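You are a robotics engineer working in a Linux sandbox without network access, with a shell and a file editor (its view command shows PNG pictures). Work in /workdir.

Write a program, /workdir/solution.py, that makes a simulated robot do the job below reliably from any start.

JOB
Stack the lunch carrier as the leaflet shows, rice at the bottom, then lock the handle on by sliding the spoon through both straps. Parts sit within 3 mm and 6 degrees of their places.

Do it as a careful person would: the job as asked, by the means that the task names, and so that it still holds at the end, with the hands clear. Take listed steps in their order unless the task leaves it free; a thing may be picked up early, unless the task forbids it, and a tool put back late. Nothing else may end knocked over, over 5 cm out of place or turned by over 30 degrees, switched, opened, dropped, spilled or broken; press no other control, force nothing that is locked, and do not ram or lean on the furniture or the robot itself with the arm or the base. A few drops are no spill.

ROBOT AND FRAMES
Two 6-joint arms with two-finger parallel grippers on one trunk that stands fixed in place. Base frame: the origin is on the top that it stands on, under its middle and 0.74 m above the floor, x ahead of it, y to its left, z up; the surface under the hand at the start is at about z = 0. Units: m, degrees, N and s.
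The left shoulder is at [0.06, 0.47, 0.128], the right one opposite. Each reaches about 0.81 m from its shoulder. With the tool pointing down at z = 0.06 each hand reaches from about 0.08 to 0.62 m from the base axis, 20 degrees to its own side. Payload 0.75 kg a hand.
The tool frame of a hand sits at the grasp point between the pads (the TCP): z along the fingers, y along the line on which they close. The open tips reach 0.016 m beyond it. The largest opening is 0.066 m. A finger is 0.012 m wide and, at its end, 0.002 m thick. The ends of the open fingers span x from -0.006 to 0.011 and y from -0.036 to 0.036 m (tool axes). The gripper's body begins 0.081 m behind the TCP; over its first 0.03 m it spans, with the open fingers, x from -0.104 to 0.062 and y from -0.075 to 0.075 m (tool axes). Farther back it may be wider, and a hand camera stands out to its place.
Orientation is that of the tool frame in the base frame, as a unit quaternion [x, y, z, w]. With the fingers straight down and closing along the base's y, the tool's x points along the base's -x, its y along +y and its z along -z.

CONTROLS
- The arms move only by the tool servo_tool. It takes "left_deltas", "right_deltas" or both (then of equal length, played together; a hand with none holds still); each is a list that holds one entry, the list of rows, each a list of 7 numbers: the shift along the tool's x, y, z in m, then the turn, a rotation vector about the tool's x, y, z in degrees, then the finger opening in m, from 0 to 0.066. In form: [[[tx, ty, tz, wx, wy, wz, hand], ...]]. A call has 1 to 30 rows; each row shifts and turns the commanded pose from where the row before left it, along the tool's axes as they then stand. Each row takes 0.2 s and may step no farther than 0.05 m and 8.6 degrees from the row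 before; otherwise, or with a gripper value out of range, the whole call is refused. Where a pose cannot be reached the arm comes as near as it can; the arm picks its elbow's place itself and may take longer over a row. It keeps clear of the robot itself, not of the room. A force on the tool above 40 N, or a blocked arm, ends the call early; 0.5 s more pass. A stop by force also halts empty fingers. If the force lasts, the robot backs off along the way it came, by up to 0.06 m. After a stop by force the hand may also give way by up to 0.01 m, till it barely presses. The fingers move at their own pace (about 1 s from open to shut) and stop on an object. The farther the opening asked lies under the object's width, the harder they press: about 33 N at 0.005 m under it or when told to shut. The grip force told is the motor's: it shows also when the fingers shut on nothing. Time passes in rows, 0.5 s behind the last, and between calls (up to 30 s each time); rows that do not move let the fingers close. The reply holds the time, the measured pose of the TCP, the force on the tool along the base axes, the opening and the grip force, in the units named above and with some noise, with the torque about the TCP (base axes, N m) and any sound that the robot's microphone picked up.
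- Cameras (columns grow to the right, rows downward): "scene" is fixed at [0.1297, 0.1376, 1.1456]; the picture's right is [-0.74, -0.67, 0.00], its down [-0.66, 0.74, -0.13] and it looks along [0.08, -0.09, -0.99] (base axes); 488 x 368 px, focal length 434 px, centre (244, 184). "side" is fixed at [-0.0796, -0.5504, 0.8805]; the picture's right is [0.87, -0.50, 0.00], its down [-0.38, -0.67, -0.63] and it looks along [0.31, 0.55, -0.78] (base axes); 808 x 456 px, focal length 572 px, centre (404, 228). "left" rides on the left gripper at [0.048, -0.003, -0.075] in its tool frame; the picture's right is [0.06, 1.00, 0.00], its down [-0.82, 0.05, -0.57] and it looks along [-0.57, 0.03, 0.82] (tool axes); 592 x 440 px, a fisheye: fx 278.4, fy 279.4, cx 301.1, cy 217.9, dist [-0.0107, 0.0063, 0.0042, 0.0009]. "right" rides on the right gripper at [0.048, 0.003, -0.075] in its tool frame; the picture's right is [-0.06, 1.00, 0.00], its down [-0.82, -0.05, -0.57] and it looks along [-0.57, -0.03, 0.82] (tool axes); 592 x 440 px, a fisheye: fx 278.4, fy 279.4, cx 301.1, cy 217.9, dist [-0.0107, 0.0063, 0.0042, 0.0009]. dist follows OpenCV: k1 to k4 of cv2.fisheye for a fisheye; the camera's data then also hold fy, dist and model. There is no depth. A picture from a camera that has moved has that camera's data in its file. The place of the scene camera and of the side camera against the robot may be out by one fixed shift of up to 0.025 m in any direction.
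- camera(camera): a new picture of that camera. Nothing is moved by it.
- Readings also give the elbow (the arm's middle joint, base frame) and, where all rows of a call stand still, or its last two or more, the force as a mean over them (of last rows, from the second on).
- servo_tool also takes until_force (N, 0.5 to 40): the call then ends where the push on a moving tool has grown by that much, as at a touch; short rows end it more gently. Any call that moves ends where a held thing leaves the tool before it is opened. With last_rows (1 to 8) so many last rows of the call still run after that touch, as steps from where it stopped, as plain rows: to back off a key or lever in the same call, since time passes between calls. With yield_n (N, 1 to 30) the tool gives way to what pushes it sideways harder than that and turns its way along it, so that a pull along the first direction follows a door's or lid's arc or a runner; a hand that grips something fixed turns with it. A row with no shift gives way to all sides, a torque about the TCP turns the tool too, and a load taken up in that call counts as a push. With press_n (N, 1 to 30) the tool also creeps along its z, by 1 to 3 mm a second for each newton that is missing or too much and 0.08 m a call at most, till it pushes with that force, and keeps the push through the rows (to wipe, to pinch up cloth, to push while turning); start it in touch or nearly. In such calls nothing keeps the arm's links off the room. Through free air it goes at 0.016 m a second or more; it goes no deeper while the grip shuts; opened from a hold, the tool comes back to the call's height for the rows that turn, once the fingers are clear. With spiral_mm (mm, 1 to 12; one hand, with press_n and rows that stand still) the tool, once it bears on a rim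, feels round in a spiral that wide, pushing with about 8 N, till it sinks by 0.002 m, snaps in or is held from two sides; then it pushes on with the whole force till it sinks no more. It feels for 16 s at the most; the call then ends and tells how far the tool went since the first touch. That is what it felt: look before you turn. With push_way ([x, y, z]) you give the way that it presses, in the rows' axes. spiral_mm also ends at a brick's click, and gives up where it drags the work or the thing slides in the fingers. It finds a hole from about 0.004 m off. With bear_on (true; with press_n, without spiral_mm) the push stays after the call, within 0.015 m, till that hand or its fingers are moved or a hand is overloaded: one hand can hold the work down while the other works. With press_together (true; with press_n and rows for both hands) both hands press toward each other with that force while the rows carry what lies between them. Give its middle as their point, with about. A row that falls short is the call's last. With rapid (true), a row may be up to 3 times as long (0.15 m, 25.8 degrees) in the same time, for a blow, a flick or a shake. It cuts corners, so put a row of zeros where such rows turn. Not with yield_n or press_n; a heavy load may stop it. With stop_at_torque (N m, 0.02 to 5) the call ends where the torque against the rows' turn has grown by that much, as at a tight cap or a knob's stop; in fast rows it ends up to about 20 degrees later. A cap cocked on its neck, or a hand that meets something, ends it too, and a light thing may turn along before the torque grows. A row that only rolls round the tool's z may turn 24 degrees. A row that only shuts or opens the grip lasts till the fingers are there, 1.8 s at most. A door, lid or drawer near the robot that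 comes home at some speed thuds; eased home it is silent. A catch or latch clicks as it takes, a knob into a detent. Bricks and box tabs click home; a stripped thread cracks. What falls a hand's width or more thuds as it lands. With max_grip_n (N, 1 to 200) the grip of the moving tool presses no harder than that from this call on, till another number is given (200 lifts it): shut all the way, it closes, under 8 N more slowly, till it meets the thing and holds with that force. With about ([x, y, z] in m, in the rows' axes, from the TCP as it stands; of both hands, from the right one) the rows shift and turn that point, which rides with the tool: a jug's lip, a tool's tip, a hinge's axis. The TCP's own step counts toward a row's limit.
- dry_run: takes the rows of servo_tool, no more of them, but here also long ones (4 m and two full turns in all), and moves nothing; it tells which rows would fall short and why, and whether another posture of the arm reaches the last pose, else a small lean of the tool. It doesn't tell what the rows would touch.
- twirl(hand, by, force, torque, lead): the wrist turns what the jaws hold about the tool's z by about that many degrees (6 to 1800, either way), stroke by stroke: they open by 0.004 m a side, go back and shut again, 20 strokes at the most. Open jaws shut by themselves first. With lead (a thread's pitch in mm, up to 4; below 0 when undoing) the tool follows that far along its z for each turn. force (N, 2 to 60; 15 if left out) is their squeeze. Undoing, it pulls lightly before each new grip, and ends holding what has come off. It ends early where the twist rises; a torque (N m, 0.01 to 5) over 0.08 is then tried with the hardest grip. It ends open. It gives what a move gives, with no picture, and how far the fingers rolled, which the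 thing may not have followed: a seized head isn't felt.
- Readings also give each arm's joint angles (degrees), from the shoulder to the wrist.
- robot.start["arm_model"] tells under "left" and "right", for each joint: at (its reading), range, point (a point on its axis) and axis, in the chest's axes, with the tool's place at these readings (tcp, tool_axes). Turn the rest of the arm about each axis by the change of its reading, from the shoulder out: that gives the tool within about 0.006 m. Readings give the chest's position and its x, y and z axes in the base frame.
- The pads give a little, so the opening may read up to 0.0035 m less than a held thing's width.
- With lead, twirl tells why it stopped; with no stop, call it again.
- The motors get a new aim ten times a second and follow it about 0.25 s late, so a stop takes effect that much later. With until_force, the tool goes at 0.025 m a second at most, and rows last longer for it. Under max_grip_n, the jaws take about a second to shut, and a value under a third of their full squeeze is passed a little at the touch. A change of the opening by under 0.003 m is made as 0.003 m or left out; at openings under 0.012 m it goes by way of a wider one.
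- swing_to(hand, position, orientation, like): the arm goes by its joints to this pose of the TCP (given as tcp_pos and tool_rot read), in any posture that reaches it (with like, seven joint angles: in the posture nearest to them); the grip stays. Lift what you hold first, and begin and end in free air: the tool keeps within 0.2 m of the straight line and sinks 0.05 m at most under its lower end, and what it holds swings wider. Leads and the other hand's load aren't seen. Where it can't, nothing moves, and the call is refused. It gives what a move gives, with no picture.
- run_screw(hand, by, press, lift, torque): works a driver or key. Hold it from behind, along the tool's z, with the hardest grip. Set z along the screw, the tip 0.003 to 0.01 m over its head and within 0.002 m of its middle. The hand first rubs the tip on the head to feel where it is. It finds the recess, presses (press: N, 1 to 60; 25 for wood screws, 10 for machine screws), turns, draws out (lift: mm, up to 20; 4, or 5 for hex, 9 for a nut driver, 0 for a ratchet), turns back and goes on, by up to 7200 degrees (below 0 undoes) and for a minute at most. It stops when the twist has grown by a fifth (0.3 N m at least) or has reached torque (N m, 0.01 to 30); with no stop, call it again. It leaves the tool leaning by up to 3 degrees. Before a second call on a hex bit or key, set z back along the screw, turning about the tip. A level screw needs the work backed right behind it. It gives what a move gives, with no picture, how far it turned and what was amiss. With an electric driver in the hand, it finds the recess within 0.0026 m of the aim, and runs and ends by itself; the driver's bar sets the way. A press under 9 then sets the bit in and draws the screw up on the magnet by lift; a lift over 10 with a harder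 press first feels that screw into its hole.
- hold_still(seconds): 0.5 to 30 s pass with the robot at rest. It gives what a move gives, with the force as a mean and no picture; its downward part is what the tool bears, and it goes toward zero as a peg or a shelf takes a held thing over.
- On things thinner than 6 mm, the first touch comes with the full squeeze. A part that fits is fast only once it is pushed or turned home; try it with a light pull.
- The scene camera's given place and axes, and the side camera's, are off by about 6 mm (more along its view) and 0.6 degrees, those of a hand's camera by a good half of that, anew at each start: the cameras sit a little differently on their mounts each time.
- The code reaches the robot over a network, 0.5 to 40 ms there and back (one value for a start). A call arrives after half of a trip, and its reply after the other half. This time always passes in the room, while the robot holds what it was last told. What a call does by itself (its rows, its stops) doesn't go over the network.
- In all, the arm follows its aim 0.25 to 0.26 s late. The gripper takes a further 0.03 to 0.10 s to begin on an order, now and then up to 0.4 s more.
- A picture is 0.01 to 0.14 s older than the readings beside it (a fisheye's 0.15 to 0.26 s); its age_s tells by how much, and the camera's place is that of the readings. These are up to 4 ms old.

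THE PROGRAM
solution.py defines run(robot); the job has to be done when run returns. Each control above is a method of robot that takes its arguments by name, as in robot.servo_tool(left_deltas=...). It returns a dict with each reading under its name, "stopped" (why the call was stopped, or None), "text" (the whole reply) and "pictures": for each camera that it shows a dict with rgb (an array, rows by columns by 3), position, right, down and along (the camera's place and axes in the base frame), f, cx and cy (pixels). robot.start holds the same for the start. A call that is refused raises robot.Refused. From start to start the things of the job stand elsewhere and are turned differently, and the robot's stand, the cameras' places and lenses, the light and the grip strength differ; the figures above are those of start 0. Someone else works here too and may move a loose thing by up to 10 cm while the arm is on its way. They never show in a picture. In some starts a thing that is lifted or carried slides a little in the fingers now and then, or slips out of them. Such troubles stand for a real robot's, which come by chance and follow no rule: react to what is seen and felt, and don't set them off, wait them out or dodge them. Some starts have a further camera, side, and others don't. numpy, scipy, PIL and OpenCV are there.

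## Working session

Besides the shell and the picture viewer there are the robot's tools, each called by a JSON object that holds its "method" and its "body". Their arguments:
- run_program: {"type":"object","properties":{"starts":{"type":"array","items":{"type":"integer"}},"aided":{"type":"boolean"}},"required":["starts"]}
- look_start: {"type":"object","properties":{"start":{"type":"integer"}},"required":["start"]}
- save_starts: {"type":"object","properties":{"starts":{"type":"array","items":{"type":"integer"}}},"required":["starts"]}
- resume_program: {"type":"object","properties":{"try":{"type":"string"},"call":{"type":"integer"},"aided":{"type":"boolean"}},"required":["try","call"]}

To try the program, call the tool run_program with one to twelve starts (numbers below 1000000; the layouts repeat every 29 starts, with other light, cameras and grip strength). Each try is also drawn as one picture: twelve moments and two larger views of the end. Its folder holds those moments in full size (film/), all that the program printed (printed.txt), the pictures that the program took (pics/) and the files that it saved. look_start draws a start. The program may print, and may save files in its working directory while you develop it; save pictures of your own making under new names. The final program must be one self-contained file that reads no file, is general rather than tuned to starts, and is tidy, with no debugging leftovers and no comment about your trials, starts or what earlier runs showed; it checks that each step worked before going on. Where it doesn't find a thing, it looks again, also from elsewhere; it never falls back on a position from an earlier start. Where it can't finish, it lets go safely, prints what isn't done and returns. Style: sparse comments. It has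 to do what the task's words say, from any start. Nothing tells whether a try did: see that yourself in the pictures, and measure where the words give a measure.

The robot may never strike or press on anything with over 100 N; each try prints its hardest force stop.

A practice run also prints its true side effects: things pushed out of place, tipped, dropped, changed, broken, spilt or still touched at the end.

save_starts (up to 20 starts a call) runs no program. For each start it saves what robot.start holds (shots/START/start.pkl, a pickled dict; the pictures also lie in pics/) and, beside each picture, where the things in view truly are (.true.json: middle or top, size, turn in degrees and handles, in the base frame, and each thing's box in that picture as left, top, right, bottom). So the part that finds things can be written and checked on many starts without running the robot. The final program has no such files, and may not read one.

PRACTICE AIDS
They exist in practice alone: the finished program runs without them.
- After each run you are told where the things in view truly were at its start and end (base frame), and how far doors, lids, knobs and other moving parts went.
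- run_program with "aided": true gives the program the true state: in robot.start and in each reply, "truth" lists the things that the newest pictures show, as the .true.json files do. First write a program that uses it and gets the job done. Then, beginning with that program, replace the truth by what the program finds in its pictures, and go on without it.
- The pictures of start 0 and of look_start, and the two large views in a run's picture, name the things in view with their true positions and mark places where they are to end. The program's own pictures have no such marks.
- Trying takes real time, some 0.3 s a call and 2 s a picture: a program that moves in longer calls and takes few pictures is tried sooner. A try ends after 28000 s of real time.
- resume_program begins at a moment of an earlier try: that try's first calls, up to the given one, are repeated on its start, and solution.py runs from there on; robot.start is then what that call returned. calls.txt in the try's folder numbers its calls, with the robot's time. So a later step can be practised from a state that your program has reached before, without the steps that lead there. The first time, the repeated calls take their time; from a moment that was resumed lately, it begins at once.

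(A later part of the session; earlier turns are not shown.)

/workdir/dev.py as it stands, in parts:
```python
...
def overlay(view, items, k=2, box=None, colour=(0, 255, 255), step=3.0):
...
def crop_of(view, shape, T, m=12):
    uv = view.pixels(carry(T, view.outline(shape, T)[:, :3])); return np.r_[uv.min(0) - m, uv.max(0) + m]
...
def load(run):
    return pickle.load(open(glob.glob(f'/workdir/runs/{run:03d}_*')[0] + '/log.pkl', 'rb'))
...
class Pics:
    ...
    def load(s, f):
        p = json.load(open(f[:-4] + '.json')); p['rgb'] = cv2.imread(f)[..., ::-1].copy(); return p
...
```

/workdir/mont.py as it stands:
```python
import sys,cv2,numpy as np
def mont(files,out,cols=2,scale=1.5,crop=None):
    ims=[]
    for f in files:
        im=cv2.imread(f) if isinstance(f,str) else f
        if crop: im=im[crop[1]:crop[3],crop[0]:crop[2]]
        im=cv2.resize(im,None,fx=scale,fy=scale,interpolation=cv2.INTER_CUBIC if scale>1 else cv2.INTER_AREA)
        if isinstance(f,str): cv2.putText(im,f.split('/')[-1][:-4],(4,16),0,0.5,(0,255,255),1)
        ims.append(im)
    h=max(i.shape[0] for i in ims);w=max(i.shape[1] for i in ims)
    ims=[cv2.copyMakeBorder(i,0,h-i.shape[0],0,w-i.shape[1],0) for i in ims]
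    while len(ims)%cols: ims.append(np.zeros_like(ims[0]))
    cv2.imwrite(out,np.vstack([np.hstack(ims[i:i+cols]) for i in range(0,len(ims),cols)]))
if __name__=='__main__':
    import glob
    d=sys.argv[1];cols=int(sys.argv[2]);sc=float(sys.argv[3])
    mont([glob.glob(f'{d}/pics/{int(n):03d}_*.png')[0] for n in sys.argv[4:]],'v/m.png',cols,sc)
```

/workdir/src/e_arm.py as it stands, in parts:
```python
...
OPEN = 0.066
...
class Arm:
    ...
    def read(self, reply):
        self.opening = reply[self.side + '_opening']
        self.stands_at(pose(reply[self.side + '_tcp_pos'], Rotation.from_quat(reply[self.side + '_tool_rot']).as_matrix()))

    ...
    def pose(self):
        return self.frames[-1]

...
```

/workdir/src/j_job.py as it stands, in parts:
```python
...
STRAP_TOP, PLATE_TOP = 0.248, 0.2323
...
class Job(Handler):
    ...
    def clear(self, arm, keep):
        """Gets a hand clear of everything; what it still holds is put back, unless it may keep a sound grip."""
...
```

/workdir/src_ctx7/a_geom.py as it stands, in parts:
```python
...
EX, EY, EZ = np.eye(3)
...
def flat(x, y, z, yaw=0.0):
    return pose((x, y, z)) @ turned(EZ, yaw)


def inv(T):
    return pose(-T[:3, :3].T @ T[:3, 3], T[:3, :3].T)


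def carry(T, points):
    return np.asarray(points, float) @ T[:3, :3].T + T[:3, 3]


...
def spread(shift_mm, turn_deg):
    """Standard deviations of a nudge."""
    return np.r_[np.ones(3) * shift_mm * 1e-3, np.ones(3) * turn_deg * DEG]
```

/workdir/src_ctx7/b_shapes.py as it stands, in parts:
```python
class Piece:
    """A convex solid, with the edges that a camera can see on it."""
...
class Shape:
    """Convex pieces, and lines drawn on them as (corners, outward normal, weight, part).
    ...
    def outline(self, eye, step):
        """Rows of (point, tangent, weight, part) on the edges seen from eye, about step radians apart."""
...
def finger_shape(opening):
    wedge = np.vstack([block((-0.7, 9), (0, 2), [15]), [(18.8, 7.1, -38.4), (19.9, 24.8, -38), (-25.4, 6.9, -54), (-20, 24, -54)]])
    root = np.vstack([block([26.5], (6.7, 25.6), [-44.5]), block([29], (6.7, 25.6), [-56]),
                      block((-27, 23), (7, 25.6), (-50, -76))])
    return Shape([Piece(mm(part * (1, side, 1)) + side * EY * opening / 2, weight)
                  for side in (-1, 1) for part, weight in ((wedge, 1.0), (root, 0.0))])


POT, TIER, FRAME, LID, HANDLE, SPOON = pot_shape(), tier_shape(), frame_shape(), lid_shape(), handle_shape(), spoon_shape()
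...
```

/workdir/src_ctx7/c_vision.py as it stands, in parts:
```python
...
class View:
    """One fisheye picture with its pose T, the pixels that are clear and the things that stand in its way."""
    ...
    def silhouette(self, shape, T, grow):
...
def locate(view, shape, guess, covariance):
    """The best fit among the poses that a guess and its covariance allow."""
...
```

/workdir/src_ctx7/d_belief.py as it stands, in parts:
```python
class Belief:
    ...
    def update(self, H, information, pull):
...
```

View /workdir/v/m.png

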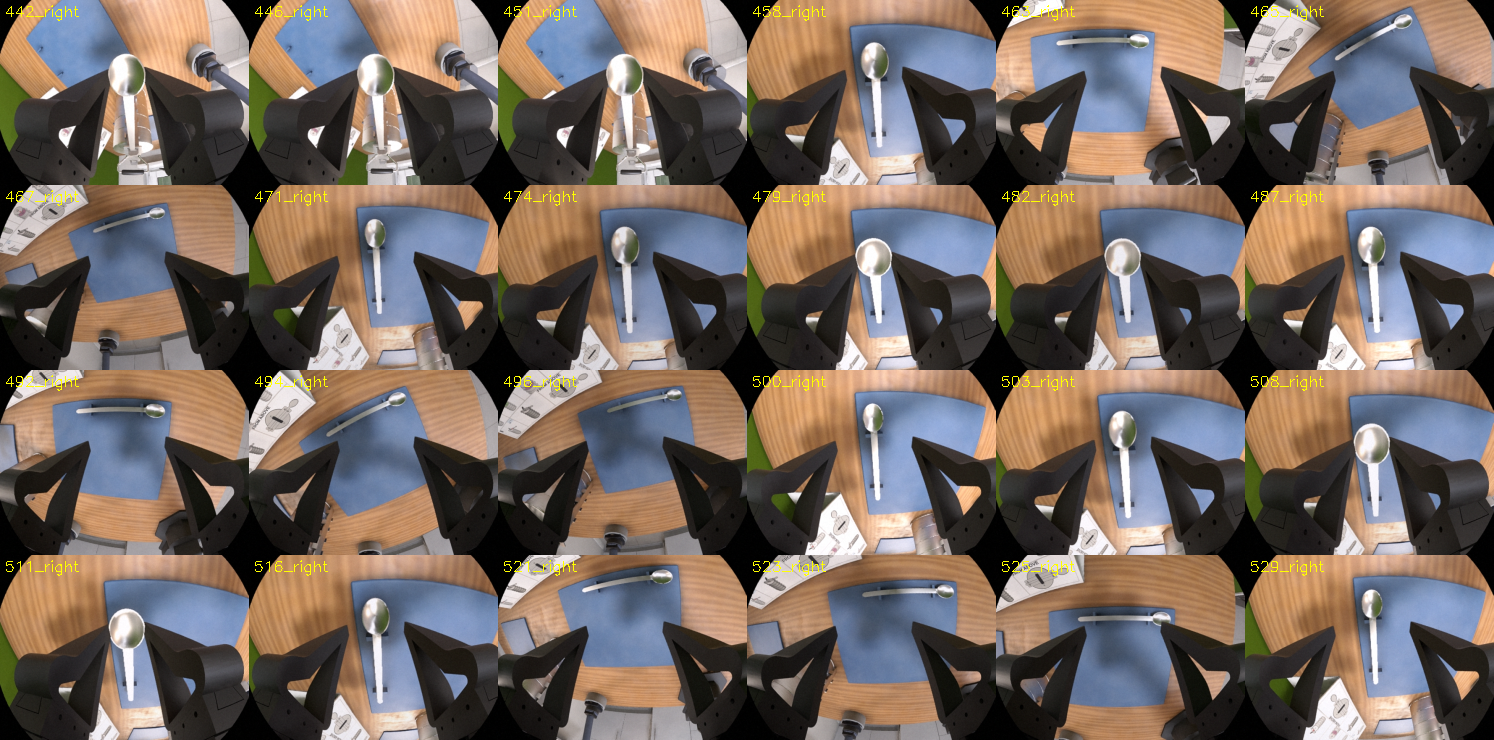

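```bash
cd /workdir && cat src/c_vision.py dev.py; cat bias.py; ls runs/033_start2951/pics | tail -24 | tr '\n' ' '
```

```text
def faint(colours):
    """The squared contrast of an edge that is only half believed; less in the shade."""
    return 120 * np.minimum(1, (colours.mean(-1) + 20) / 140) ** 2


def edge_maps(image, clear):
    """For each of 12 directions, how plainly an edge of that direction runs through each pixel."""
    gx, gy = (cv2.Sobel(image, cv2.CV_32F, *d, scale=0.125) for d in ((1, 0), (0, 1)))
    xx, xy, yy = (cv2.GaussianBlur((a * b).sum(2), (0, 0), 0.5) for a, b in ((gx, gx), (gx, gy), (gy, gy)))
    maps, floor = [], faint(cv2.blur(image, (5, 5)))
    for a in np.arange(12) * np.pi / 12:
        across = xx * float(np.cos(a) ** 2) + xy * float(np.sin(2 * a)) + yy * float(np.sin(a) ** 2)
        maps.append(across / (across + 6 * (xx + yy - across) + floor) * clear)
    return (255 * np.array(maps)).astype(np.uint8)


def widened(maps, reach):
    disc = cv2.getStructuringElement(cv2.MORPH_ELLIPSE, (2 * reach + 1,) * 2)
    return np.array([cv2.GaussianBlur(cv2.dilate(m, disc), (0, 0), 0.6 * reach) for m in maps])


def direction_bins(way):
    return np.rint(np.arctan2(way[..., 0], -way[..., 1]) * 12 / np.pi).astype(int) % 12


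class View:
    """One fisheye picture with its pose T, the pixels that are clear and the things that stand in its way."""

    def __init__(self, picture):
        axes = np.array([picture['right'], picture['down'], picture['along']]).T
        self.T = pose(picture['position'], Rotation.from_matrix(axes).as_matrix())
        self.f = np.array([picture['f'], picture['fy']], float)
        self.c = np.array([picture['cx'], picture['cy']], float) - 0.5
        self.k = [*np.array(picture['dist'], float)[::-1], 1.0]
        self.image = cv2.GaussianBlur(np.asarray(picture['rgb'], np.float32)[..., :3], (0, 0), 0.6)
        h, w = self.image.shape[:2]
        self.clear = np.zeros((h, w), np.uint8)
        self.clear[2:-2, 2:-2] = 1
        y, x = np.ogrid[:h, :w]
        self.clear[np.hypot(x - self.c[0], y - self.c[1]) > 1.03 * self.f[0]] = 0
        self.screens, self.balls = [], np.zeros((0, 4))
        self.maps = {}

    def lens(self, X):
        """Pixels of points in the camera's axes."""
        r = np.hypot(X[..., 0], X[..., 1]) + 1e-12
        t = np.minimum(np.arctan2(r, X[..., 2]), 1.5)
        return X[..., :2] * (t * np.polyval(self.k, t * t) / r)[..., None] * self.f + self.c

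    def pixels(self, points):
        return self.lens(carry(inv(self.T), points))

    def index(self, uv):
        h, w = self.clear.shape
        return np.rint(uv[..., 1]).clip(0, h - 1).astype(int), np.rint(uv[..., 0]).clip(0, w - 1).astype(int)

    def sample(self, uv):
        uv = uv.astype(np.float32)
        return cv2.remap(self.image, uv[..., 0], uv[..., 1], cv2.INTER_LINEAR, borderMode=cv2.BORDER_REPLICATE)

    def silhouette(self, shape, T, grow):
        mask = np.zeros_like(self.clear)
        for piece in shape.pieces:
            points = np.linspace(piece.ends[:, 0], piece.ends[:, 1], 8).reshape(-1, 3)
            X = carry(inv(self.T) @ T, points)
            X = X[X[:, 2] > 0]
            if len(X) > 2:
                cv2.fillConvexPoly(mask, cv2.convexHull(np.rint(self.lens(X)).astype(np.int32)), 1)
        return cv2.dilate(mask, np.ones((2 * grow + 1,) * 2, np.uint8)) > 0

    def shows(self, points):
        eye = self.T[:3, 3]
        free = self.clear[self.index(self.pixels(points))] > 0
        free &= ~behind(points, eye, self.balls)
        for shape, T in self.screens:
            near = free & behind(points, eye, np.r_[carry(T, shape.middle), shape.radius][None])
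            if near.any():
                free[near] = ~shape.hides(carry(inv(T), points[near]), carry(inv(T), eye), -3e-4)
        return free

    def outline(self, shape, T, step=4.0):
        """The shape's unhidden edge points, about step pixels apart, in its own frame."""
        rows = shape.outline(carry(inv(T), self.T[:3, 3]), step / self.f[0])
        return rows[self.shows(carry(T, rows[:, :3]))]

    def scores(self, outline, poses, reach):
        """The mean edge response within reach pixels of an outline, for many poses at once."""
        if not self.maps:
            self.maps[0] = edge_maps(self.image, self.clear)
        if reach not in self.maps:
            self.maps[reach] = widened(self.maps[0], reach)
        points, tangents, weights = outline[:, :3], outline[:, 3:6], outline[:, 6]
        seen = inv(self.T) @ poses
        X = points @ seen[:, :3, :3].transpose(0, 2, 1) + seen[:, None, :3, 3]
        uv = self.lens(X)
        way = self.lens(X + 1e-3 * tangents @ seen[:, :3, :3].transpose(0, 2, 1)) - uv
        return self.maps[reach][(direction_bins(way), *self.index(uv))] @ weights / (255 * weights.sum())

    def motion(self, outline, T):
        """An outline's pixels, its directions there, and how fast a nudge of T moves it across itself."""
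        arm, R = outline[:, :3] @ T[:3, :3].T, self.T[:3, :3]
        X = (arm + T[:3, 3] - self.T[:3, 3]) @ R
        uv = self.lens(X)
        slope = np.stack([self.lens(X + 1e-5 * row) - uv for row in R], -1) / 1e-5
        way = unit(np.einsum('nij,nj->ni', slope, outline[:, 3:6] @ T[:3, :3].T))
        push = np.einsum('ni,nij->nj', way[:, ::-1] * (1, -1), slope)
        return uv, way, np.c_[push, np.cross(arm, push)]

    def match(self, uv, way, width):
        """How far across each outline point the nearest edge lies, and how far to trust that."""
        s = np.arange(-np.ceil(2.5 * width + 2), np.ceil(2.5 * width + 2) + 0.1, 0.5)
        line = uv[:, None] + (way[:, ::-1] * (1, -1))[:, None] * s[:, None]
        before, middle, after = (self.sample(line + way[:, None] * k) for k in (-1.3, 0, 1.3))
        profile = (before + middle + after) / 3
        edge = np.linalg.norm(profile[:, 2:] - profile[:, :-2], axis=2)
        skew = np.linalg.norm(after - before, axis=2)[:, 2:-2] / 2.6
        a, b, c = edge[:, :-2], edge[:, 1:-1], edge[:, 2:]
        peak = (b > a) & (b >= c)
        at = s[2:-2] + 0.25 * (a - c) / np.minimum(a + c - 2 * b, -1e-6) * peak
        vote = b * b / (b * b + 6 * skew * skew + faint(profile[:, 2:-2])) * peak * np.exp(-0.5 * (at / width) ** 2)
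        best = vote.argmax(1)[:, None]
        return np.take_along_axis(at, best, 1)[:, 0], vote.max(1) ** 2 / (vote.sum(1) + 1e-6)


def behind(points, eye, balls):
    """Which points have one of the balls (x, y, z, radius) between them and the eye."""
    rays, centres = points - eye, balls[:, :3] - eye
    length = (rays * rays).sum(1)[:, None]
    along = rays @ centres.T
    t = (along / length).clip(0, 1)
    return ((centres * centres).sum(1) - 2 * t * along + t * t * length < balls[:, 3] ** 2).any(1)


class Fit:
    """A pose drawn onto a picture's edges, with its information and the share of its outline that was found."""

    def __init__(self, view, shape, T, prior, stiffness, widths, outline=None):
        self.information, self.share, self.extent = np.zeros((6, 6)), 0.0, 0.0
        self.found, self.shown = np.zeros((2, shape.parts))
        outline = view.outline(shape, T) if outline is None else outline
        if len(outline) >= 8:
            for width in widths:
                uv, way, J = view.motion(outline, T)
                offset, trust = view.match(uv, way, width)
                weight = outline[:, 6] * trust / (1.5 * width) ** 2
                self.information = J.T @ (J * weight[:, None])
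                pull = J.T @ (weight * offset) - stiffness @ gap(T, prior)
                T = nudged(T, np.linalg.solve(self.information + stiffness, pull))
            self.found, self.shown = (np.bincount(outline[:, 7].astype(int), outline[:, 6] * w, shape.parts) for w in (trust, 1))
            self.extent = self.shown.sum()
            self.share = self.found.sum() / self.extent
            self.centre = carry(T, np.average(outline[:, :3], 0, outline[:, 6]))
        self.T, self.shift = T, gap(T, prior)
        self.surprise = self.shift @ stiffness @ self.shift
        self.value = self.share - 0.003 * self.surprise


def scatter(T, steps):
    poses = np.tile(T, (len(steps), 1, 1))
    poses[:, :3, :3] = spin(steps[:, 3:]) @ T[:3, :3]
    poses[:, :3, 3] += steps[:, :3]
    return poses


def locate(view, shape, guess, covariance):
    """The best fit among the poses that a guess and its covariance allow."""
    rng = np.random.default_rng(0)
    stiffness = np.linalg.inv(covariance)
    outline = view.outline(shape, guess)
    if len(outline) < 8:
        return Fit(view, shape, guess, guess, stiffness, (), outline)
    J = view.motion(outline, guess)[2]
    squares, basis = eigh(J.T @ J / len(J), stiffness)
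    travel = np.sqrt(squares.clip(1e-6))
    starts = [guess]
    if travel.max() > 1.2:
        coarse = rng.permutation(outline)[:130]
        reaches = (4, 2, 2, 1) if travel.max() > 5 else (2, 1)
        count = int(np.clip(20 * np.prod(np.maximum(1, 3 * travel / reaches[0])), 100, 4000))
        steps = rng.normal(size=(count, 6)) * 1.2 * (travel > 0.5)
        for reach in reaches:
            value = view.scores(coarse, scatter(guess, steps @ basis.T), reach) - 0.003 * (steps ** 2).sum(1)
            best, rest = [], steps[np.argsort(-value)]
            while len(rest) and len(best) < 14:
                best.append(rest[0])
                rest = rest[np.linalg.norm((rest - rest[0]) * travel, axis=1) > reach]
            jitter = rng.normal(size=(len(best), 40, 6)) * np.minimum(0.6, 0.5 * reach / travel)
            jitter[:, 0] = 0
            steps = (np.array(best)[:, None] + jitter).reshape(-1, 6)
        starts += [nudged(guess, basis @ b) for b in best[:5]]
    fit = max((Fit(view, shape, T, guess, stiffness, (1.5, 1.5, 1.2, 1, 1, 0.8), outline) for T in starts), key=lambda f: f.value)
    return Fit(view, shape, fit.T, guess, stiffness, (1, 0.8, 0.8, 0.8))


def sweep(views, shape, rest, count):
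    """Likely poses of a shape that lies flat at height rest, anywhere on the table that the views leave open."""
    cell, pad = 0.002, 110
    xs, ys = np.arange(0.02, 0.64, cell), np.arange(-0.56, 0.72, cell)
    grid = np.stack([*np.meshgrid(xs, ys), np.full((len(ys), len(xs)), rest + shape.level)], -1)
    maps, clear = np.zeros((12, len(ys), len(xs)), np.float32), np.zeros((len(ys), len(xs)), np.float32)
    for view in views:
        uv, steep = view.pixels(grid), -unit(grid - view.T[:3, 3])[..., 2]
        weight = (view.open[view.index(uv)] * (steep > 0.5) * steep ** 2).astype(np.float32)
        maps += widened(edge_maps(view.sample(uv), cv2.erode(np.float32(weight > 0), None)), 1) * weight
        clear += weight
    if not clear.any():
        return []
    rows, columns = (np.flatnonzero(clear.any(axis)) for axis in (1, 0))
    window = np.s_[rows[0]:rows[-1] + 1, columns[0]:columns[-1] + 1]
    maps = np.pad((maps / 255 / np.maximum(clear, 0.25))[(slice(None), *window)], ((0, 0), (pad, pad), (pad, pad)))
    grid, clear = grid[window], np.pad(clear[window] > 0, pad)
    h, w = grid.shape[:2]

    edges = shape.outline(EZ * 10, 2e-4)
    edges = edges[(np.abs(edges[:, 2] - shape.level) < 0.004) & (np.abs(edges[:, 5]) < 0.5)]
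    edges = edges[np.searchsorted(np.cumsum(edges[:, 6]), (np.arange(90) + 0.5) / 90 * edges[:, 6].sum())]
    parts = [edges[chosen] for chosen in (edges[:, 7] == 0, edges[:, 7] > 0) if chosen.sum() > 10]
    round_ = np.ptp(np.hypot(edges[:, 0], edges[:, 1])) < 0.01
    best, best_yaw = np.zeros((h, w), np.float32), np.zeros((h, w))
    for yaw in [0] if round_ else np.arange(0, shape.period, 0.2 / shape.radius):
        R = turned(EZ, yaw)
        total = np.ones((h, w), np.float32)
        for part in parts:
            hits, seen = np.zeros((h, w), np.float32), np.zeros((h, w), np.uint8)
            offsets = np.rint(carry(R, part[:, :3])[:, :2] / cell).astype(int) + pad
            for (j, i), k in zip(offsets, direction_bins(carry(R, part[:, 3:6]))):
                hits += maps[k, i:i + h, j:j + w]
                seen += clear[i:i + h, j:j + w]
            total *= (hits / np.maximum(seen, np.float32(0.75 * len(part)))) ** (1 / len(parts))
        best_yaw[total > best] = yaw
        best = np.maximum(best, total)

    found = []
    while len(found) < count and best.max() > 0.2:
        i, j = np.unravel_index(best.argmax(), best.shape)
        best[max(0, i - 8):i + 9, max(0, j - 8):j + 9] = 0
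        T = flat(*grid[i, j, :2], rest, best_yaw[i, j])
        found.append(best_turn(views, shape, T) if round_ and shape.period else T)
    return found


def best_turn(views, shape, T):
    """T, turned about its axis to where the lugs or straps are seen."""
    poses = [T @ turned(EZ, yaw) for yaw in range(0, 180, 3)]
    sticking_out = Shape([p for p in shape.pieces if p.part > 0])
    found, shown = np.zeros((2, len(poses)))
    for view in views:
        for i, P in enumerate(poses if view.shows(carry(T, shape.balls[:, :3])).mean() > 0.2 else []):
            outline = view.outline(sticking_out, P, 5.0)
            outline = outline[~shape.pieces[0].hides(outline[:, :3], carry(inv(P), view.T[:3, 3]), 0.001)]
            if len(outline):
                found[i] += view.scores(outline, P[None], 1)[0] * outline[:, 6].sum()
                shown[i] += outline[:, 6].sum()
    return poses[int(np.argmax(found / (shown + 12)))]
import glob, pickle, json, time, sys
import numpy as np
np.set_printoptions(precision=4, suppress=True, linewidth=200)
for _f in sorted(glob.glob('/workdir/src/*.py')): exec(compile(open(_f).read(), _f, 'exec'))
from mont import mont
def tilt_of(T): return np.arccos(np.clip(T[2, 2], -1, 1)) / DEG
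def overlay(view, items, k=2, box=None, colour=(0, 255, 255), step=3.0):
    im = cv2.resize(np.ascontiguousarray(view.image[..., ::-1].clip(0,255).astype(np.uint8)), None, fx=k, fy=k, interpolation=cv2.INTER_CUBIC)
    for it in items:
        shape, T = it[:2]; col = it[2] if len(it) > 2 else colour
        P = view.outline(shape, T, step)[:, :3]
        for u, v in (view.pixels(carry(T, P)) + .5) * k - .5:
            cv2.circle(im, (int(u * 16), int(v * 16)), 12 if k < 4 else 20, col, -1, cv2.LINE_AA, 4)
    if box is not None:
        x0, y0, x1, y1 = (np.array(box).clip(0) * k).astype(int); im = im[y0:y1, x0:x1]
    return im
def crop_of(view, shape, T, m=12):
    uv = view.pixels(carry(T, view.outline(shape, T)[:, :3])); return np.r_[uv.min(0) - m, uv.max(0) + m]
SPOON_Z = 0.0043
def true_pose(t):
    n = t['name']; x, y, z = t['centre']
    z0 = z - t['size'][2] / 2
    if 'board' in n: z0 = 0
    if 'spoon' in n: z0 += SPOON_Z
    return flat(x, y, z0, t['yaw'])
def shape_of(n):
    return TIER if 'tier' in n else FRAME if 'frame' in n else LID if 'lid' in n else HANDLE if 'handle' in n else SPOON if 'spoon' in n else BOARD if 'board' in n else None
def things(truth): return {t['name']: t for t in truth}
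def load(run):
    return pickle.load(open(glob.glob(f'/workdir/runs/{run:03d}_*')[0] + '/log.pkl', 'rb'))
def dark_mask(view):
    g = cv2.GaussianBlur(view.rgb.astype(np.float32), (0, 0), 1.5)
    m = ((g.max(2) < 70) & (g.max(2) - g.min(2) < 16)).astype(np.uint8); m[:140] = 0
    m = cv2.morphologyEx(m, cv2.MORPH_OPEN, np.ones((7, 7)))
    view.clear[cv2.dilate(m, np.ones((7, 7))) > 0] = 0
def loadd(d): return pickle.load(open(f'/workdir/runs/{d}/log.pkl', 'rb'))

def unpack(r):
    r = dict(r)
    if r.get('pictures'): r['pictures'] = {c: dict(p, rgb=cv2.imdecode(p['rgb'], 1)) for c, p in r['pictures'].items()}
    return r
class Replay:
    Refused = RuntimeError
    def __init__(s, d):
        R = pickle.load(open(f'/workdir/runs/{d}/rec.pkl', 'rb')); s.start, s.calls, s.n = R['start'], R['calls'], 0
        s.truth = {}; s.note(s.start)
    def note(s, r):
        for t in r.get('truth', []): s.truth[t['name'] + ('' if 'board' not in t['name'] else ' L' if t['centre'][1] > 0 else ' R')] = t
    def __getattr__(s, name):
        def call(**kw):
            if name != 'camera' and s.calls[s.n][0] == 'camera': return s.last
            while s.calls[s.n][0] != name: s.n += 1
            r = unpack(s.calls[s.n][2]); s.n += 1; s.note(r)
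            if name != 'camera': s.last = r
            return r
        return call
from scipy.spatial import cKDTree
from scipy.optimize import least_squares
import inspect
def fitshape(fn, names, data, rounds=4, sigma=spread(5, 3), fixed={}, prior=2.0):
    """data: list of [view, T, args]"""
    sig = inspect.signature(fn).parameters; sigma0 = sigma
    p0 = np.array([fixed.get(n, sig[n].default if n in sig else inspect.signature(pot_shape).parameters[n].default) for n in names], float); p = p0.copy()
    make = lambda p, a: fn(*a, **{**fixed, **dict(zip(names, p))})
    for it in range(rounds):
        A = np.diag(np.ones(len(p)) / prior ** 2); b = -(p - p0) / prior ** 2; shares = []; cache = {}
        for d in data:
            v, T, a = d[:3]; anchor = d[3] if len(d) > 3 else T; sigma = d[4] if len(d) > 4 else sigma0
            if a not in cache: cache[a] = [make(p, a)] + [make(p + 0.2 * e, a) for e in np.eye(len(p))]
            sh = cache[a][0]
            f = Fit(v, sh, T, anchor, np.diag(sigma ** -2.), (1.5, 1.2, 1, 1, .8)); d[1] = T = f.T; shares.append(f.share)
            o = v.outline(sh, T, 3.0)
            if len(o) < 10: continue
            uv, way, J = v.motion(o, T); off, tr = v.match(uv, way, 1.3 if it < rounds - 1 else 1.0); nrm = way[:, ::-1] * (1, -1)
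            K = []
            for s2 in cache[a][1:]:
                o2 = s2.outline(carry(inv(T), v.T[:3, 3]), 0.7 / v.f[0])
                i = cKDTree(np.c_[o2[:, :3], np.abs(o2[:, 3:6]) * .003]).query(np.c_[o[:, :3], np.abs(o[:, 3:6]) * .003])[1]
                dd = o2[i, :3] - o[:, :3]; dd -= o2[i, 3:6] * (dd * o2[i, 3:6]).sum(1)[:, None]
                K.append((J[:, :3] * (dd @ T[:3, :3].T)).sum(1) * (np.linalg.norm(dd, axis=1) < .002) / 0.2)
            K = np.array(K).T; w = o[:, 6] * tr / 2
            Hj = np.linalg.inv(J.T @ (J * w[:, None]) + np.diag(sigma ** -2.)); C = K.T @ (J * w[:, None])
            A += K.T @ (K * w[:, None]) - C @ Hj @ C.T; b += K.T @ (w * off) - C @ Hj @ (J.T @ (w * off) - sigma ** -2. * gap(T, anchor))
        p = p + np.linalg.solve(A, b)
    print(fn.__name__, 'share', np.round(np.mean(shares), 3), ' '.join(f'{n}={x:.2f}±{s:.2f}' for n, x, s in zip(names, p, np.sqrt(np.diag(np.linalg.inv(A))))))
    return dict(zip(names, p))
class Pics:
    """offline stand-in that serves a run's pictures in order"""
    Refused = RuntimeError
    def __init__(s, d):
        s.d = f'/workdir/runs/{d}'; n = int(d.split('start')[1].split('_')[0]) % 29
        s.start = pickle.load(open(f'/workdir/shots/{n}/start.pkl', 'rb'))
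        s.files = [f for f in sorted(glob.glob(s.d + '/pics/*.png'), key=lambda f: int(f.split('/')[-1].split('_')[0])) if '/000_' not in f]; s.k = 0
        for c in ('left', 'right'):
            p = s.start['pictures'][c] = s.load(f'{s.d}/pics/000_{c}.png')
        try: s.start.update(pickle.load(open(s.d + '/start.pkl', 'rb')))
        except FileNotFoundError: pass
    def load(s, f):
        p = json.load(open(f[:-4] + '.json')); p['rgb'] = cv2.imread(f)[..., ::-1].copy(); return p
    def camera(s, camera): s.k += 1; return {'pictures': {camera: s.load(s.files[s.k - 1])}}
    def views(s, w, n):
        for a in w.arms: a.asked = OPEN
        return [w.picture(w.left if 'left' in s.files[s.k] else w.right) for _ in range(n)]
import sys,re,glob,numpy as np
np.set_printoptions(precision=1,suppress=True,linewidth=200)
tot={}
for d in sys.argv[1:]:
    L=open(f'{d}/log.txt').read().splitlines(); by={}
    for l in L:
        m=re.search(r'REL (\w+) est (\[.*?\]) y(\S+) t(\S+) true (\[.*?\]) y(\S+) t(\S+)',l)
        if m: by.setdefault(m[1] if m[1] in('lid','handle','spoon') else 'tier',[]).append((np.array(eval(m[2])),np.array(eval(m[5])),float(m[4]),float(m[7])))
    if 'spoon' not in by: continue
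    s=-np.sign(by['spoon'][0][0][0]); S=np.array([s,s,1]); out=''
    for k,v in by.items():
        e=np.mean([(t-e)*S for e,t,_,_ in v],0); tot.setdefault(k,[]).append(e); out+=f' {k} {e}'
    print(d[5:],out,'spoon tilt',np.median([t for *_,t in by['spoon']]),'handle',by['handle'][-1][3],'end',by['spoon'][-1][3])
for k,v in tot.items(): print(k,np.mean(v,0).round(2).tolist(),np.std(v,0).round(2).tolist())
524_right.json 524_right.png 525_left.json 525_left.png 529_right.json 529_right.png 530_left.json 530_left.png 532_right.json 532_right.png 533_left.json 533_left.png 539_right.json 539_right.png 540_left.json 540_left.png 547_left.json 547_left.png 548_right.json 548_right.png 551_right.json 551_right.png 552_left.json 552_left.png 
```

```bash
cd /workdir && export OMP_NUM_THREADS=1 OPENBLAS_NUM_THREADS=1 && cat > t47.py <<'E'
from dev import *
import re
D={}
for f in ('t41.py','t45.py'):
    D.update({int(a):b for a,b in re.findall(r'(\d{4}):"([^"]+)"',open(f).read())})
def loadp(f):
    p = json.load(open(f[:-4] + '.json')); p['rgb'] = cv2.imread(f)[..., ::-1].copy(); return p
def joined(items):
    pieces=[Piece(carry(T,p.points),p.weight) for s,T in items for p in s.pieces]
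    marks=[(carry(T,c),T[:3,:3]@n,w,0) for s,T in items for c,n,w,_ in s.marks]
    return Shape(pieces,marks)
R=[];ims=[];keep={}
for n,s in D.items():
    a=np.array([list(map(float,r.split())) for r in s.split(';')]); f=a[0]
    F=flat(f[0]/1e3,f[1]/1e3,0,f[3]%180); rel=carry(inv(F),a[:,:3]/1e3)
    d=glob.glob(f'runs/0[23][53]_start{n}')[0]
    fs=sorted(glob.glob(d+'/pics/*_left.png'))[-1]
    v=View(loadp(fs)); tool=v.T@inv(inv(pose([.3399,.0949,.2601],Rotation.from_quat([.002,1,.006,-.004]).as_matrix()))@View(loadp('start0/pics/000_left.png')).T)
    v.clear[v.silhouette(finger_shape(OPEN),tool,10)]=0
    Hn=flat(*rel[7,:2],.229); Sn=flat(rel[8,0]-.0005,rel[8,1],PLATE_TOP,180)
    top=pose(EZ*.23)
    items=[(FRAME,inv(top)),(HANDLE,inv(top)@Hn),(SPOON,inv(top)@Sn),(LID,inv(top)@flat(*rel[6,:2],.205))]+[(TIER,inv(top)@flat(*rel[i+1,:2],.004+.04*i)) for i in range(2,5)]
    J=joined(items)
    fit=locate(v,J,F@top,np.diag(spread(12,2.5)**2)); fit=locate(v,J,fit.T,np.diag(spread(3,2)**2))
    F1=fit.T@inv(top); keep[n]=(fs,F1,rel)
    others=[(sh,F1@top@T) for sh,T in items]
    v.screens=others[1:]
    Rw=block_diag(F1[:3,:3],F1[:3,:3]); cov=lambda s: Rw@np.diag(np.array(s)**2)@Rw.T
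    sig=[.002,.0003,.0003,1e-3,1e-3,1e-3]
    ff=locate(v,FRAME,F1,cov(sig))
    v.screens=[others[0]]+others[2:]; fh=locate(v,HANDLE,F1@Hn,cov(sig))
    v.screens=others[:2]+others[3:]; fsn=locate(v,SPOON,F1@Sn,cov(sig))
    e=(inv(ff.T)@fsn.T)[0,3]*1e3+.5+22.4; eh=(inv(ff.T)@fh.T)[0,3]*1e3
    print(n,'share %.2f frame %.2f/%d spoon %.2f/%d'%(fit.share,ff.share,ff.extent,fsn.share,fsn.extent),'spoon est %.1f true %.1f | handle est %.1f true %.1f'%(e,rel[8,0]*1e3+22.4,eh,rel[7,0]*1e3),flush=True)
    R.append((e,rel[8,0]*1e3+22.4,eh,rel[7,0]*1e3))
    if n in (2951,2954,2927,2949):
        v.screens=others[1:]; ims.append(overlay(v,[(FRAME,ff.T)],3,crop_of(v,HANDLE,fh.T,70) if len(v.outline(HANDLE,fh.T)) else None))
R=np.array(R); print(np.corrcoef(R.T)); print('err',(R[:,0]-R[:,1]).mean(),(R[:,0]-R[:,1]).std(),(R[:,2]-R[:,3]).mean(),(R[:,2]-R[:,3]).std())
pickle.dump(keep,open('v/keep47.pkl','wb'))
mont(ims,'v/m.png',2,0.75)
E
time python t47.py
```

```text
2921 share 0.49 frame 0.50/242 spoon 0.51/194 spoon est 2.4 true 1.4 | handle est 0.8 true 0.0
2922 share 0.49 frame 0.50/133 spoon 0.52/226 spoon est -1.2 true -1.4 | handle est -1.6 true -0.9
2923 share 0.41 frame 0.34/276 spoon 0.41/228 spoon est 0.4 true 0.1 | handle est 0.4 true 0.9
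2924 share 0.49 frame 0.42/217 spoon 0.47/241 spoon est 1.2 true 0.9 | handle est 1.3 true 1.3
2925 share 0.43 frame 0.46/143 spoon 0.41/197 spoon est -1.7 true -1.4 | handle est -1.1 true -0.9
2926 share 0.44 frame 0.48/131 spoon 0.42/239 spoon est -0.2 true -0.1 | handle est -0.3 true 0.0
2927 share 0.44 frame 0.45/184 spoon 0.43/201 spoon est 1.8 true 2.2 | handle est 0.7 true 1.3
2928 share 0.48 frame 0.46/137 spoon 0.42/210 spoon est -0.7 true -0.6 | handle est 1.0 true 1.3
2929 share 0.43 frame 0.52/129 spoon 0.41/228 spoon est 0.6 true 0.5 | handle est 0.7 true 1.3
2933 share 0.47 frame 0.46/228 spoon 0.51/205 spoon est -0.5 true -0.4 | handle est -0.5 true 0.0
2945 share 0.42 frame 0.46/176 spoon 0.41/198 spoon est 1.4 true 1.2 | handle est 1.2 true 1.0
2946 share 0.53 frame 0.59/107 spoon 0.51/229 spoon est 0.8 true 0.9 | handle est -0.3 true 0.0
2943 share 0.53 frame 0.56/133 spoon 0.47/214 spoon est -0.5 true -1.0 | handle est -1.2 true -0.9
2944 share 0.45 frame 0.45/206 spoon 0.42/207 spoon est 0.5 true 0.9 | handle est -0.3 true 0.0
2947 share 0.41 frame 0.39/219 spoon 0.38/211 spoon est -0.5 true 0.5 | handle est 0.4 true 1.3
2948 share 0.49 frame 0.48/177 spoon 0.42/213 spoon est -1.0 true -0.8 | handle est 0.0 true 0.0
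2949 share 0.44 frame 0.43/240 spoon 0.42/212 spoon est 1.6 true 1.4 | handle est 1.4 true 1.8
2950 share 0.39 frame 0.41/202 spoon 0.36/220 spoon est -0.2 true -0.4 | handle est 0.3 true 0.0
2951 share 0.44 frame 0.46/205 spoon 0.36/189 spoon est -2.0 true -2.1 | handle est -1.9 true -2.2
2952 share 0.46 frame 0.45/232 spoon 0.41/206 spoon est -0.3 true -0.4 | handle est 0.9 true 1.3
2954 share 0.50 frame 0.49/140 spoon 0.50/247 spoon est -1.5 true -2.1 | handle est -1.1 true -1.3
2955 share 0.45 frame 0.41/216 spoon 0.45/250 spoon est 0.3 true 0.5 | handle est -0.1 true 0.0
2956 share 0.51 frame 0.39/97 spoon 0.46/193 spoon est -0.7 true -0.1 | handle est -0.1 true 1.3
[[1.     0.9316 0.74   0.5907]
 [0.9316 1.     0.7462 0.7067]
 [0.74   0.7462 1.     0.8975]
 [0.5907 0.7067 0.8975 1.    ]]
err 0.03215262764783372 0.41873327553035167 -0.2542256797345288 0.45418661060557747
real	0m28.139s
user	0m27.500s
sys	0m1.044s
```

View /workdir/v/m.png

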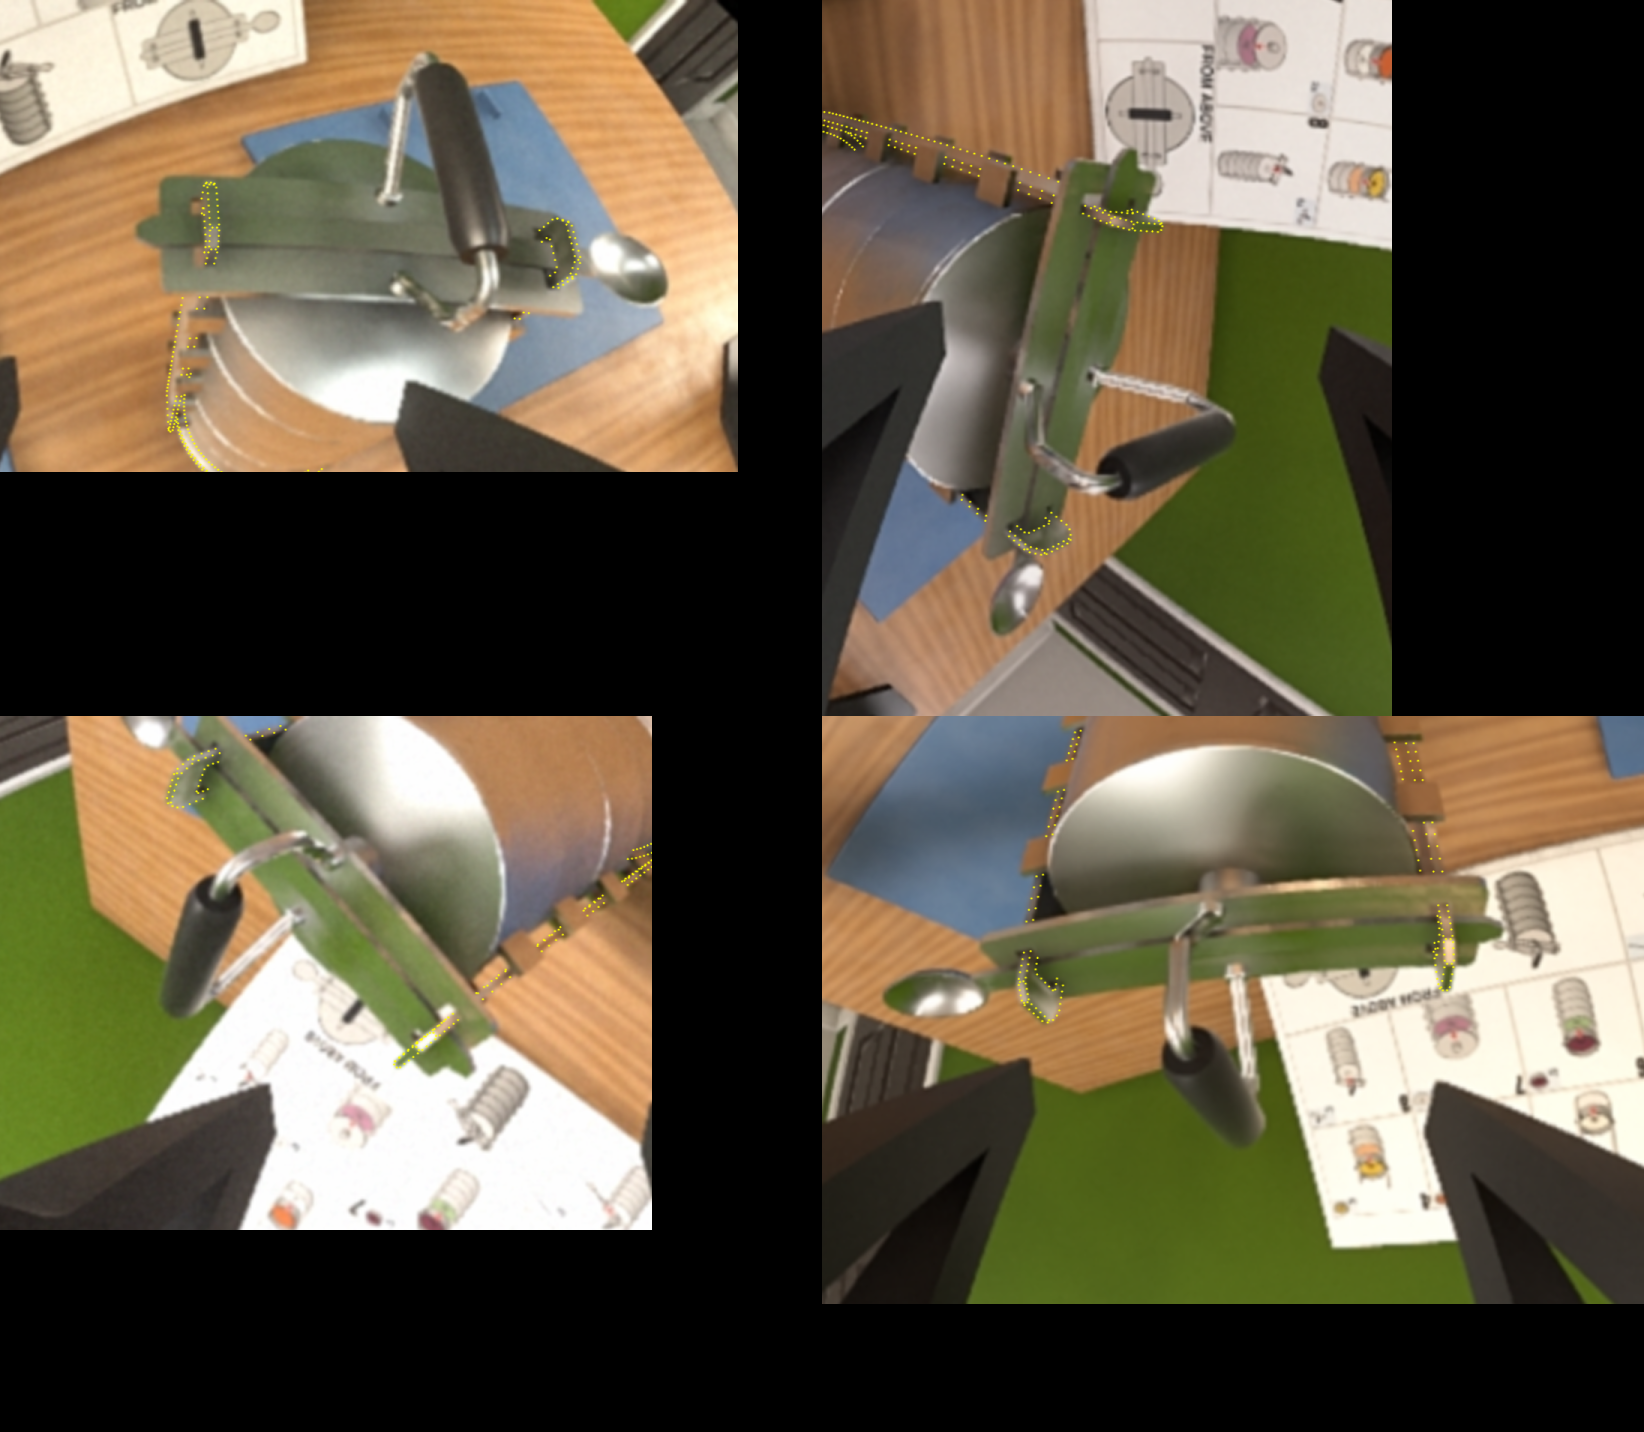

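```bash
cd /workdir && export OMP_NUM_THREADS=1 OPENBLAS_NUM_THREADS=1 && sed 's/Hn=flat(\*rel\[7,:2\],.229); Sn=flat(rel\[8,0\]-.0005,rel\[8,1\],PLATE_TOP,180)/Hn=flat(0,0,.229); Sn=flat(-.0229,0,PLATE_TOP,180)/; s/flat(\*rel\[6,:2\],.205)/flat(0,0,.205)/; s/flat(\*rel\[i+1,:2\],/flat(0,0,/' t47.py > t48.py && python t48.py | tail -7
for d in runs/02[1-9]_* runs/03[0-2]_*; do [ -f $d/log.txt ] && grep -q "stacked and locked" $d/printed.txt && echo $d $(grep "REL spoon" $d/log.txt | tail -1 | sed 's/ frame.*//; s/ err.*//' | cut -c1-110); done | tail -40
```

```text
2955 share 0.37 frame 0.35/212 spoon 0.45/242 spoon est -1.1 true 0.5 | handle est -2.0 true 0.0
2956 share 0.51 frame 0.45/100 spoon 0.47/194 spoon est -0.3 true -0.1 | handle est 0.1 true 1.3
[[1.     0.8427 0.6997 0.6142]
 [0.8427 1.     0.5682 0.7067]
 [0.6997 0.5682 1.     0.8145]
 [0.6142 0.7067 0.8145 1.    ]]
err 0.12032542964074135 0.6522425784270186 -0.4870887311943228 0.598587830114183
runs/023_start2904 [456 768s] REL spoon est [-24.3,1.4,232.3] y-0.2 t0.1 true [-23.2,1.0,231.0] y0 t0
runs/024_start2900 [504 819s] REL spoon est [22.9,-0.1,231.1] y0.7 t0.2 true [21.9,-0.5,231.0] y1 t0
runs/024_start2910 [455 740s] REL spoon est [-23.5,-0.1,231.3] y0.2 t0.1 true [-24.2,0.6,231.0] y0 t0
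runs/024_start2911 [474 788s] REL spoon est [-24.2,-0.0,231.6] y-0.0 t0.1 true [-24.2,0.2,231.0] y0 t0
runs/024_start2912 [556 930s] REL spoon est [-21.8,0.7,231.8] y-0.2 t0.5 true [-21.9,0.9,231.0] y-1 t0
runs/024_start2913 [400 689s] REL spoon est [-23.2,-0.3,231.5] y0.0 t0.2 true [-22.8,0.1,231.0] y0 t0
runs/024_start2914 [443 728s] REL spoon est [-23.2,0.0,232.6] y-0.2 t0.7 true [-22.8,0.1,231.0] y0 t0
runs/024_start2915 [522 895s] REL spoon est [-22.9,0.4,231.4] y0.1 t0.2 true [-22.5,0.9,231.0] y0 t0
runs/024_start2916 [513 850s] REL spoon est [-22.8,-1.2,230.3] y-0.0 t0.6 true [-21.5,-1.4,230.0] y0 t3
runs/024_start2917 [523 856s] REL spoon est [22.9,-0.2,231.6] y0.0 t0.2 true [21.9,-0.5,231.0] y0 t0
runs/024_start2918 [455 773s] REL spoon est [-22.7,0.2,231.5] y0.7 t0.5 true [-21.9,0.9,231.0] y0 t0
runs/024_start2919 [488 853s] REL spoon est [-22.6,0.2,231.6] y0.1 t0.2 true [-21.9,0.5,231.0] y1 t0
runs/024_start2920 [475 776s] REL spoon est [-22.0,0.2,231.2] y0.4 t0.4 true [-21.5,-0.1,231.0] y0 t0
runs/027_start2921 [680 1081s] REL spoon est [23.7,-0.3,231.6] y0.5 t0.4 true [22.3,-1.0,231.0] y1 t0
runs/027_start2935 [491 872s] REL spoon est [-24.0,-0.3,231.5] y0.2 t0.3 true [-24.2,0.2,231.0] y1 t0
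runs/027_start2937 [522 909s] REL spoon est [-23.5,-1.7,232.0] y0.7 t0.3 true [-23.3,-2.0,231.0] y0 t0
runs/027_start2942 [463 806s] REL spoon est [-22.8,-0.2,231.4] y0.2 t0.4 true [-22.5,-0.4,231.0] y0 t0
runs/031_start2942 [520 898s] REL spoon est [-22.8,-0.8,231.0] y0.1 t0.3 true [-22.5,-0.4,231.0] y0 t0
runs/032_start2923 [546 947s] REL spoon est [-23.8,-0.1,231.7] y0.5 t0.1 true [-22.8,0.1,231.0] y0 t0
runs/032_start2924 [486 882s] REL spoon est [-22.1,-1.5,231.5] y0.0 t0.1 true [-21.7,-2.3,231.0] y0 t0
runs/032_start2930 [549 948s] REL spoon est [-24.8,0.6,230.7] y-0.3 t0.1 true [-25.1,-0.2,231.0] y0 t0
runs/032_start2937 [617 1048s] REL spoon est [-23.5,-0.3,231.7] y0.1 t0.5 true [-22.8,0.1,231.0] y1 t0
```

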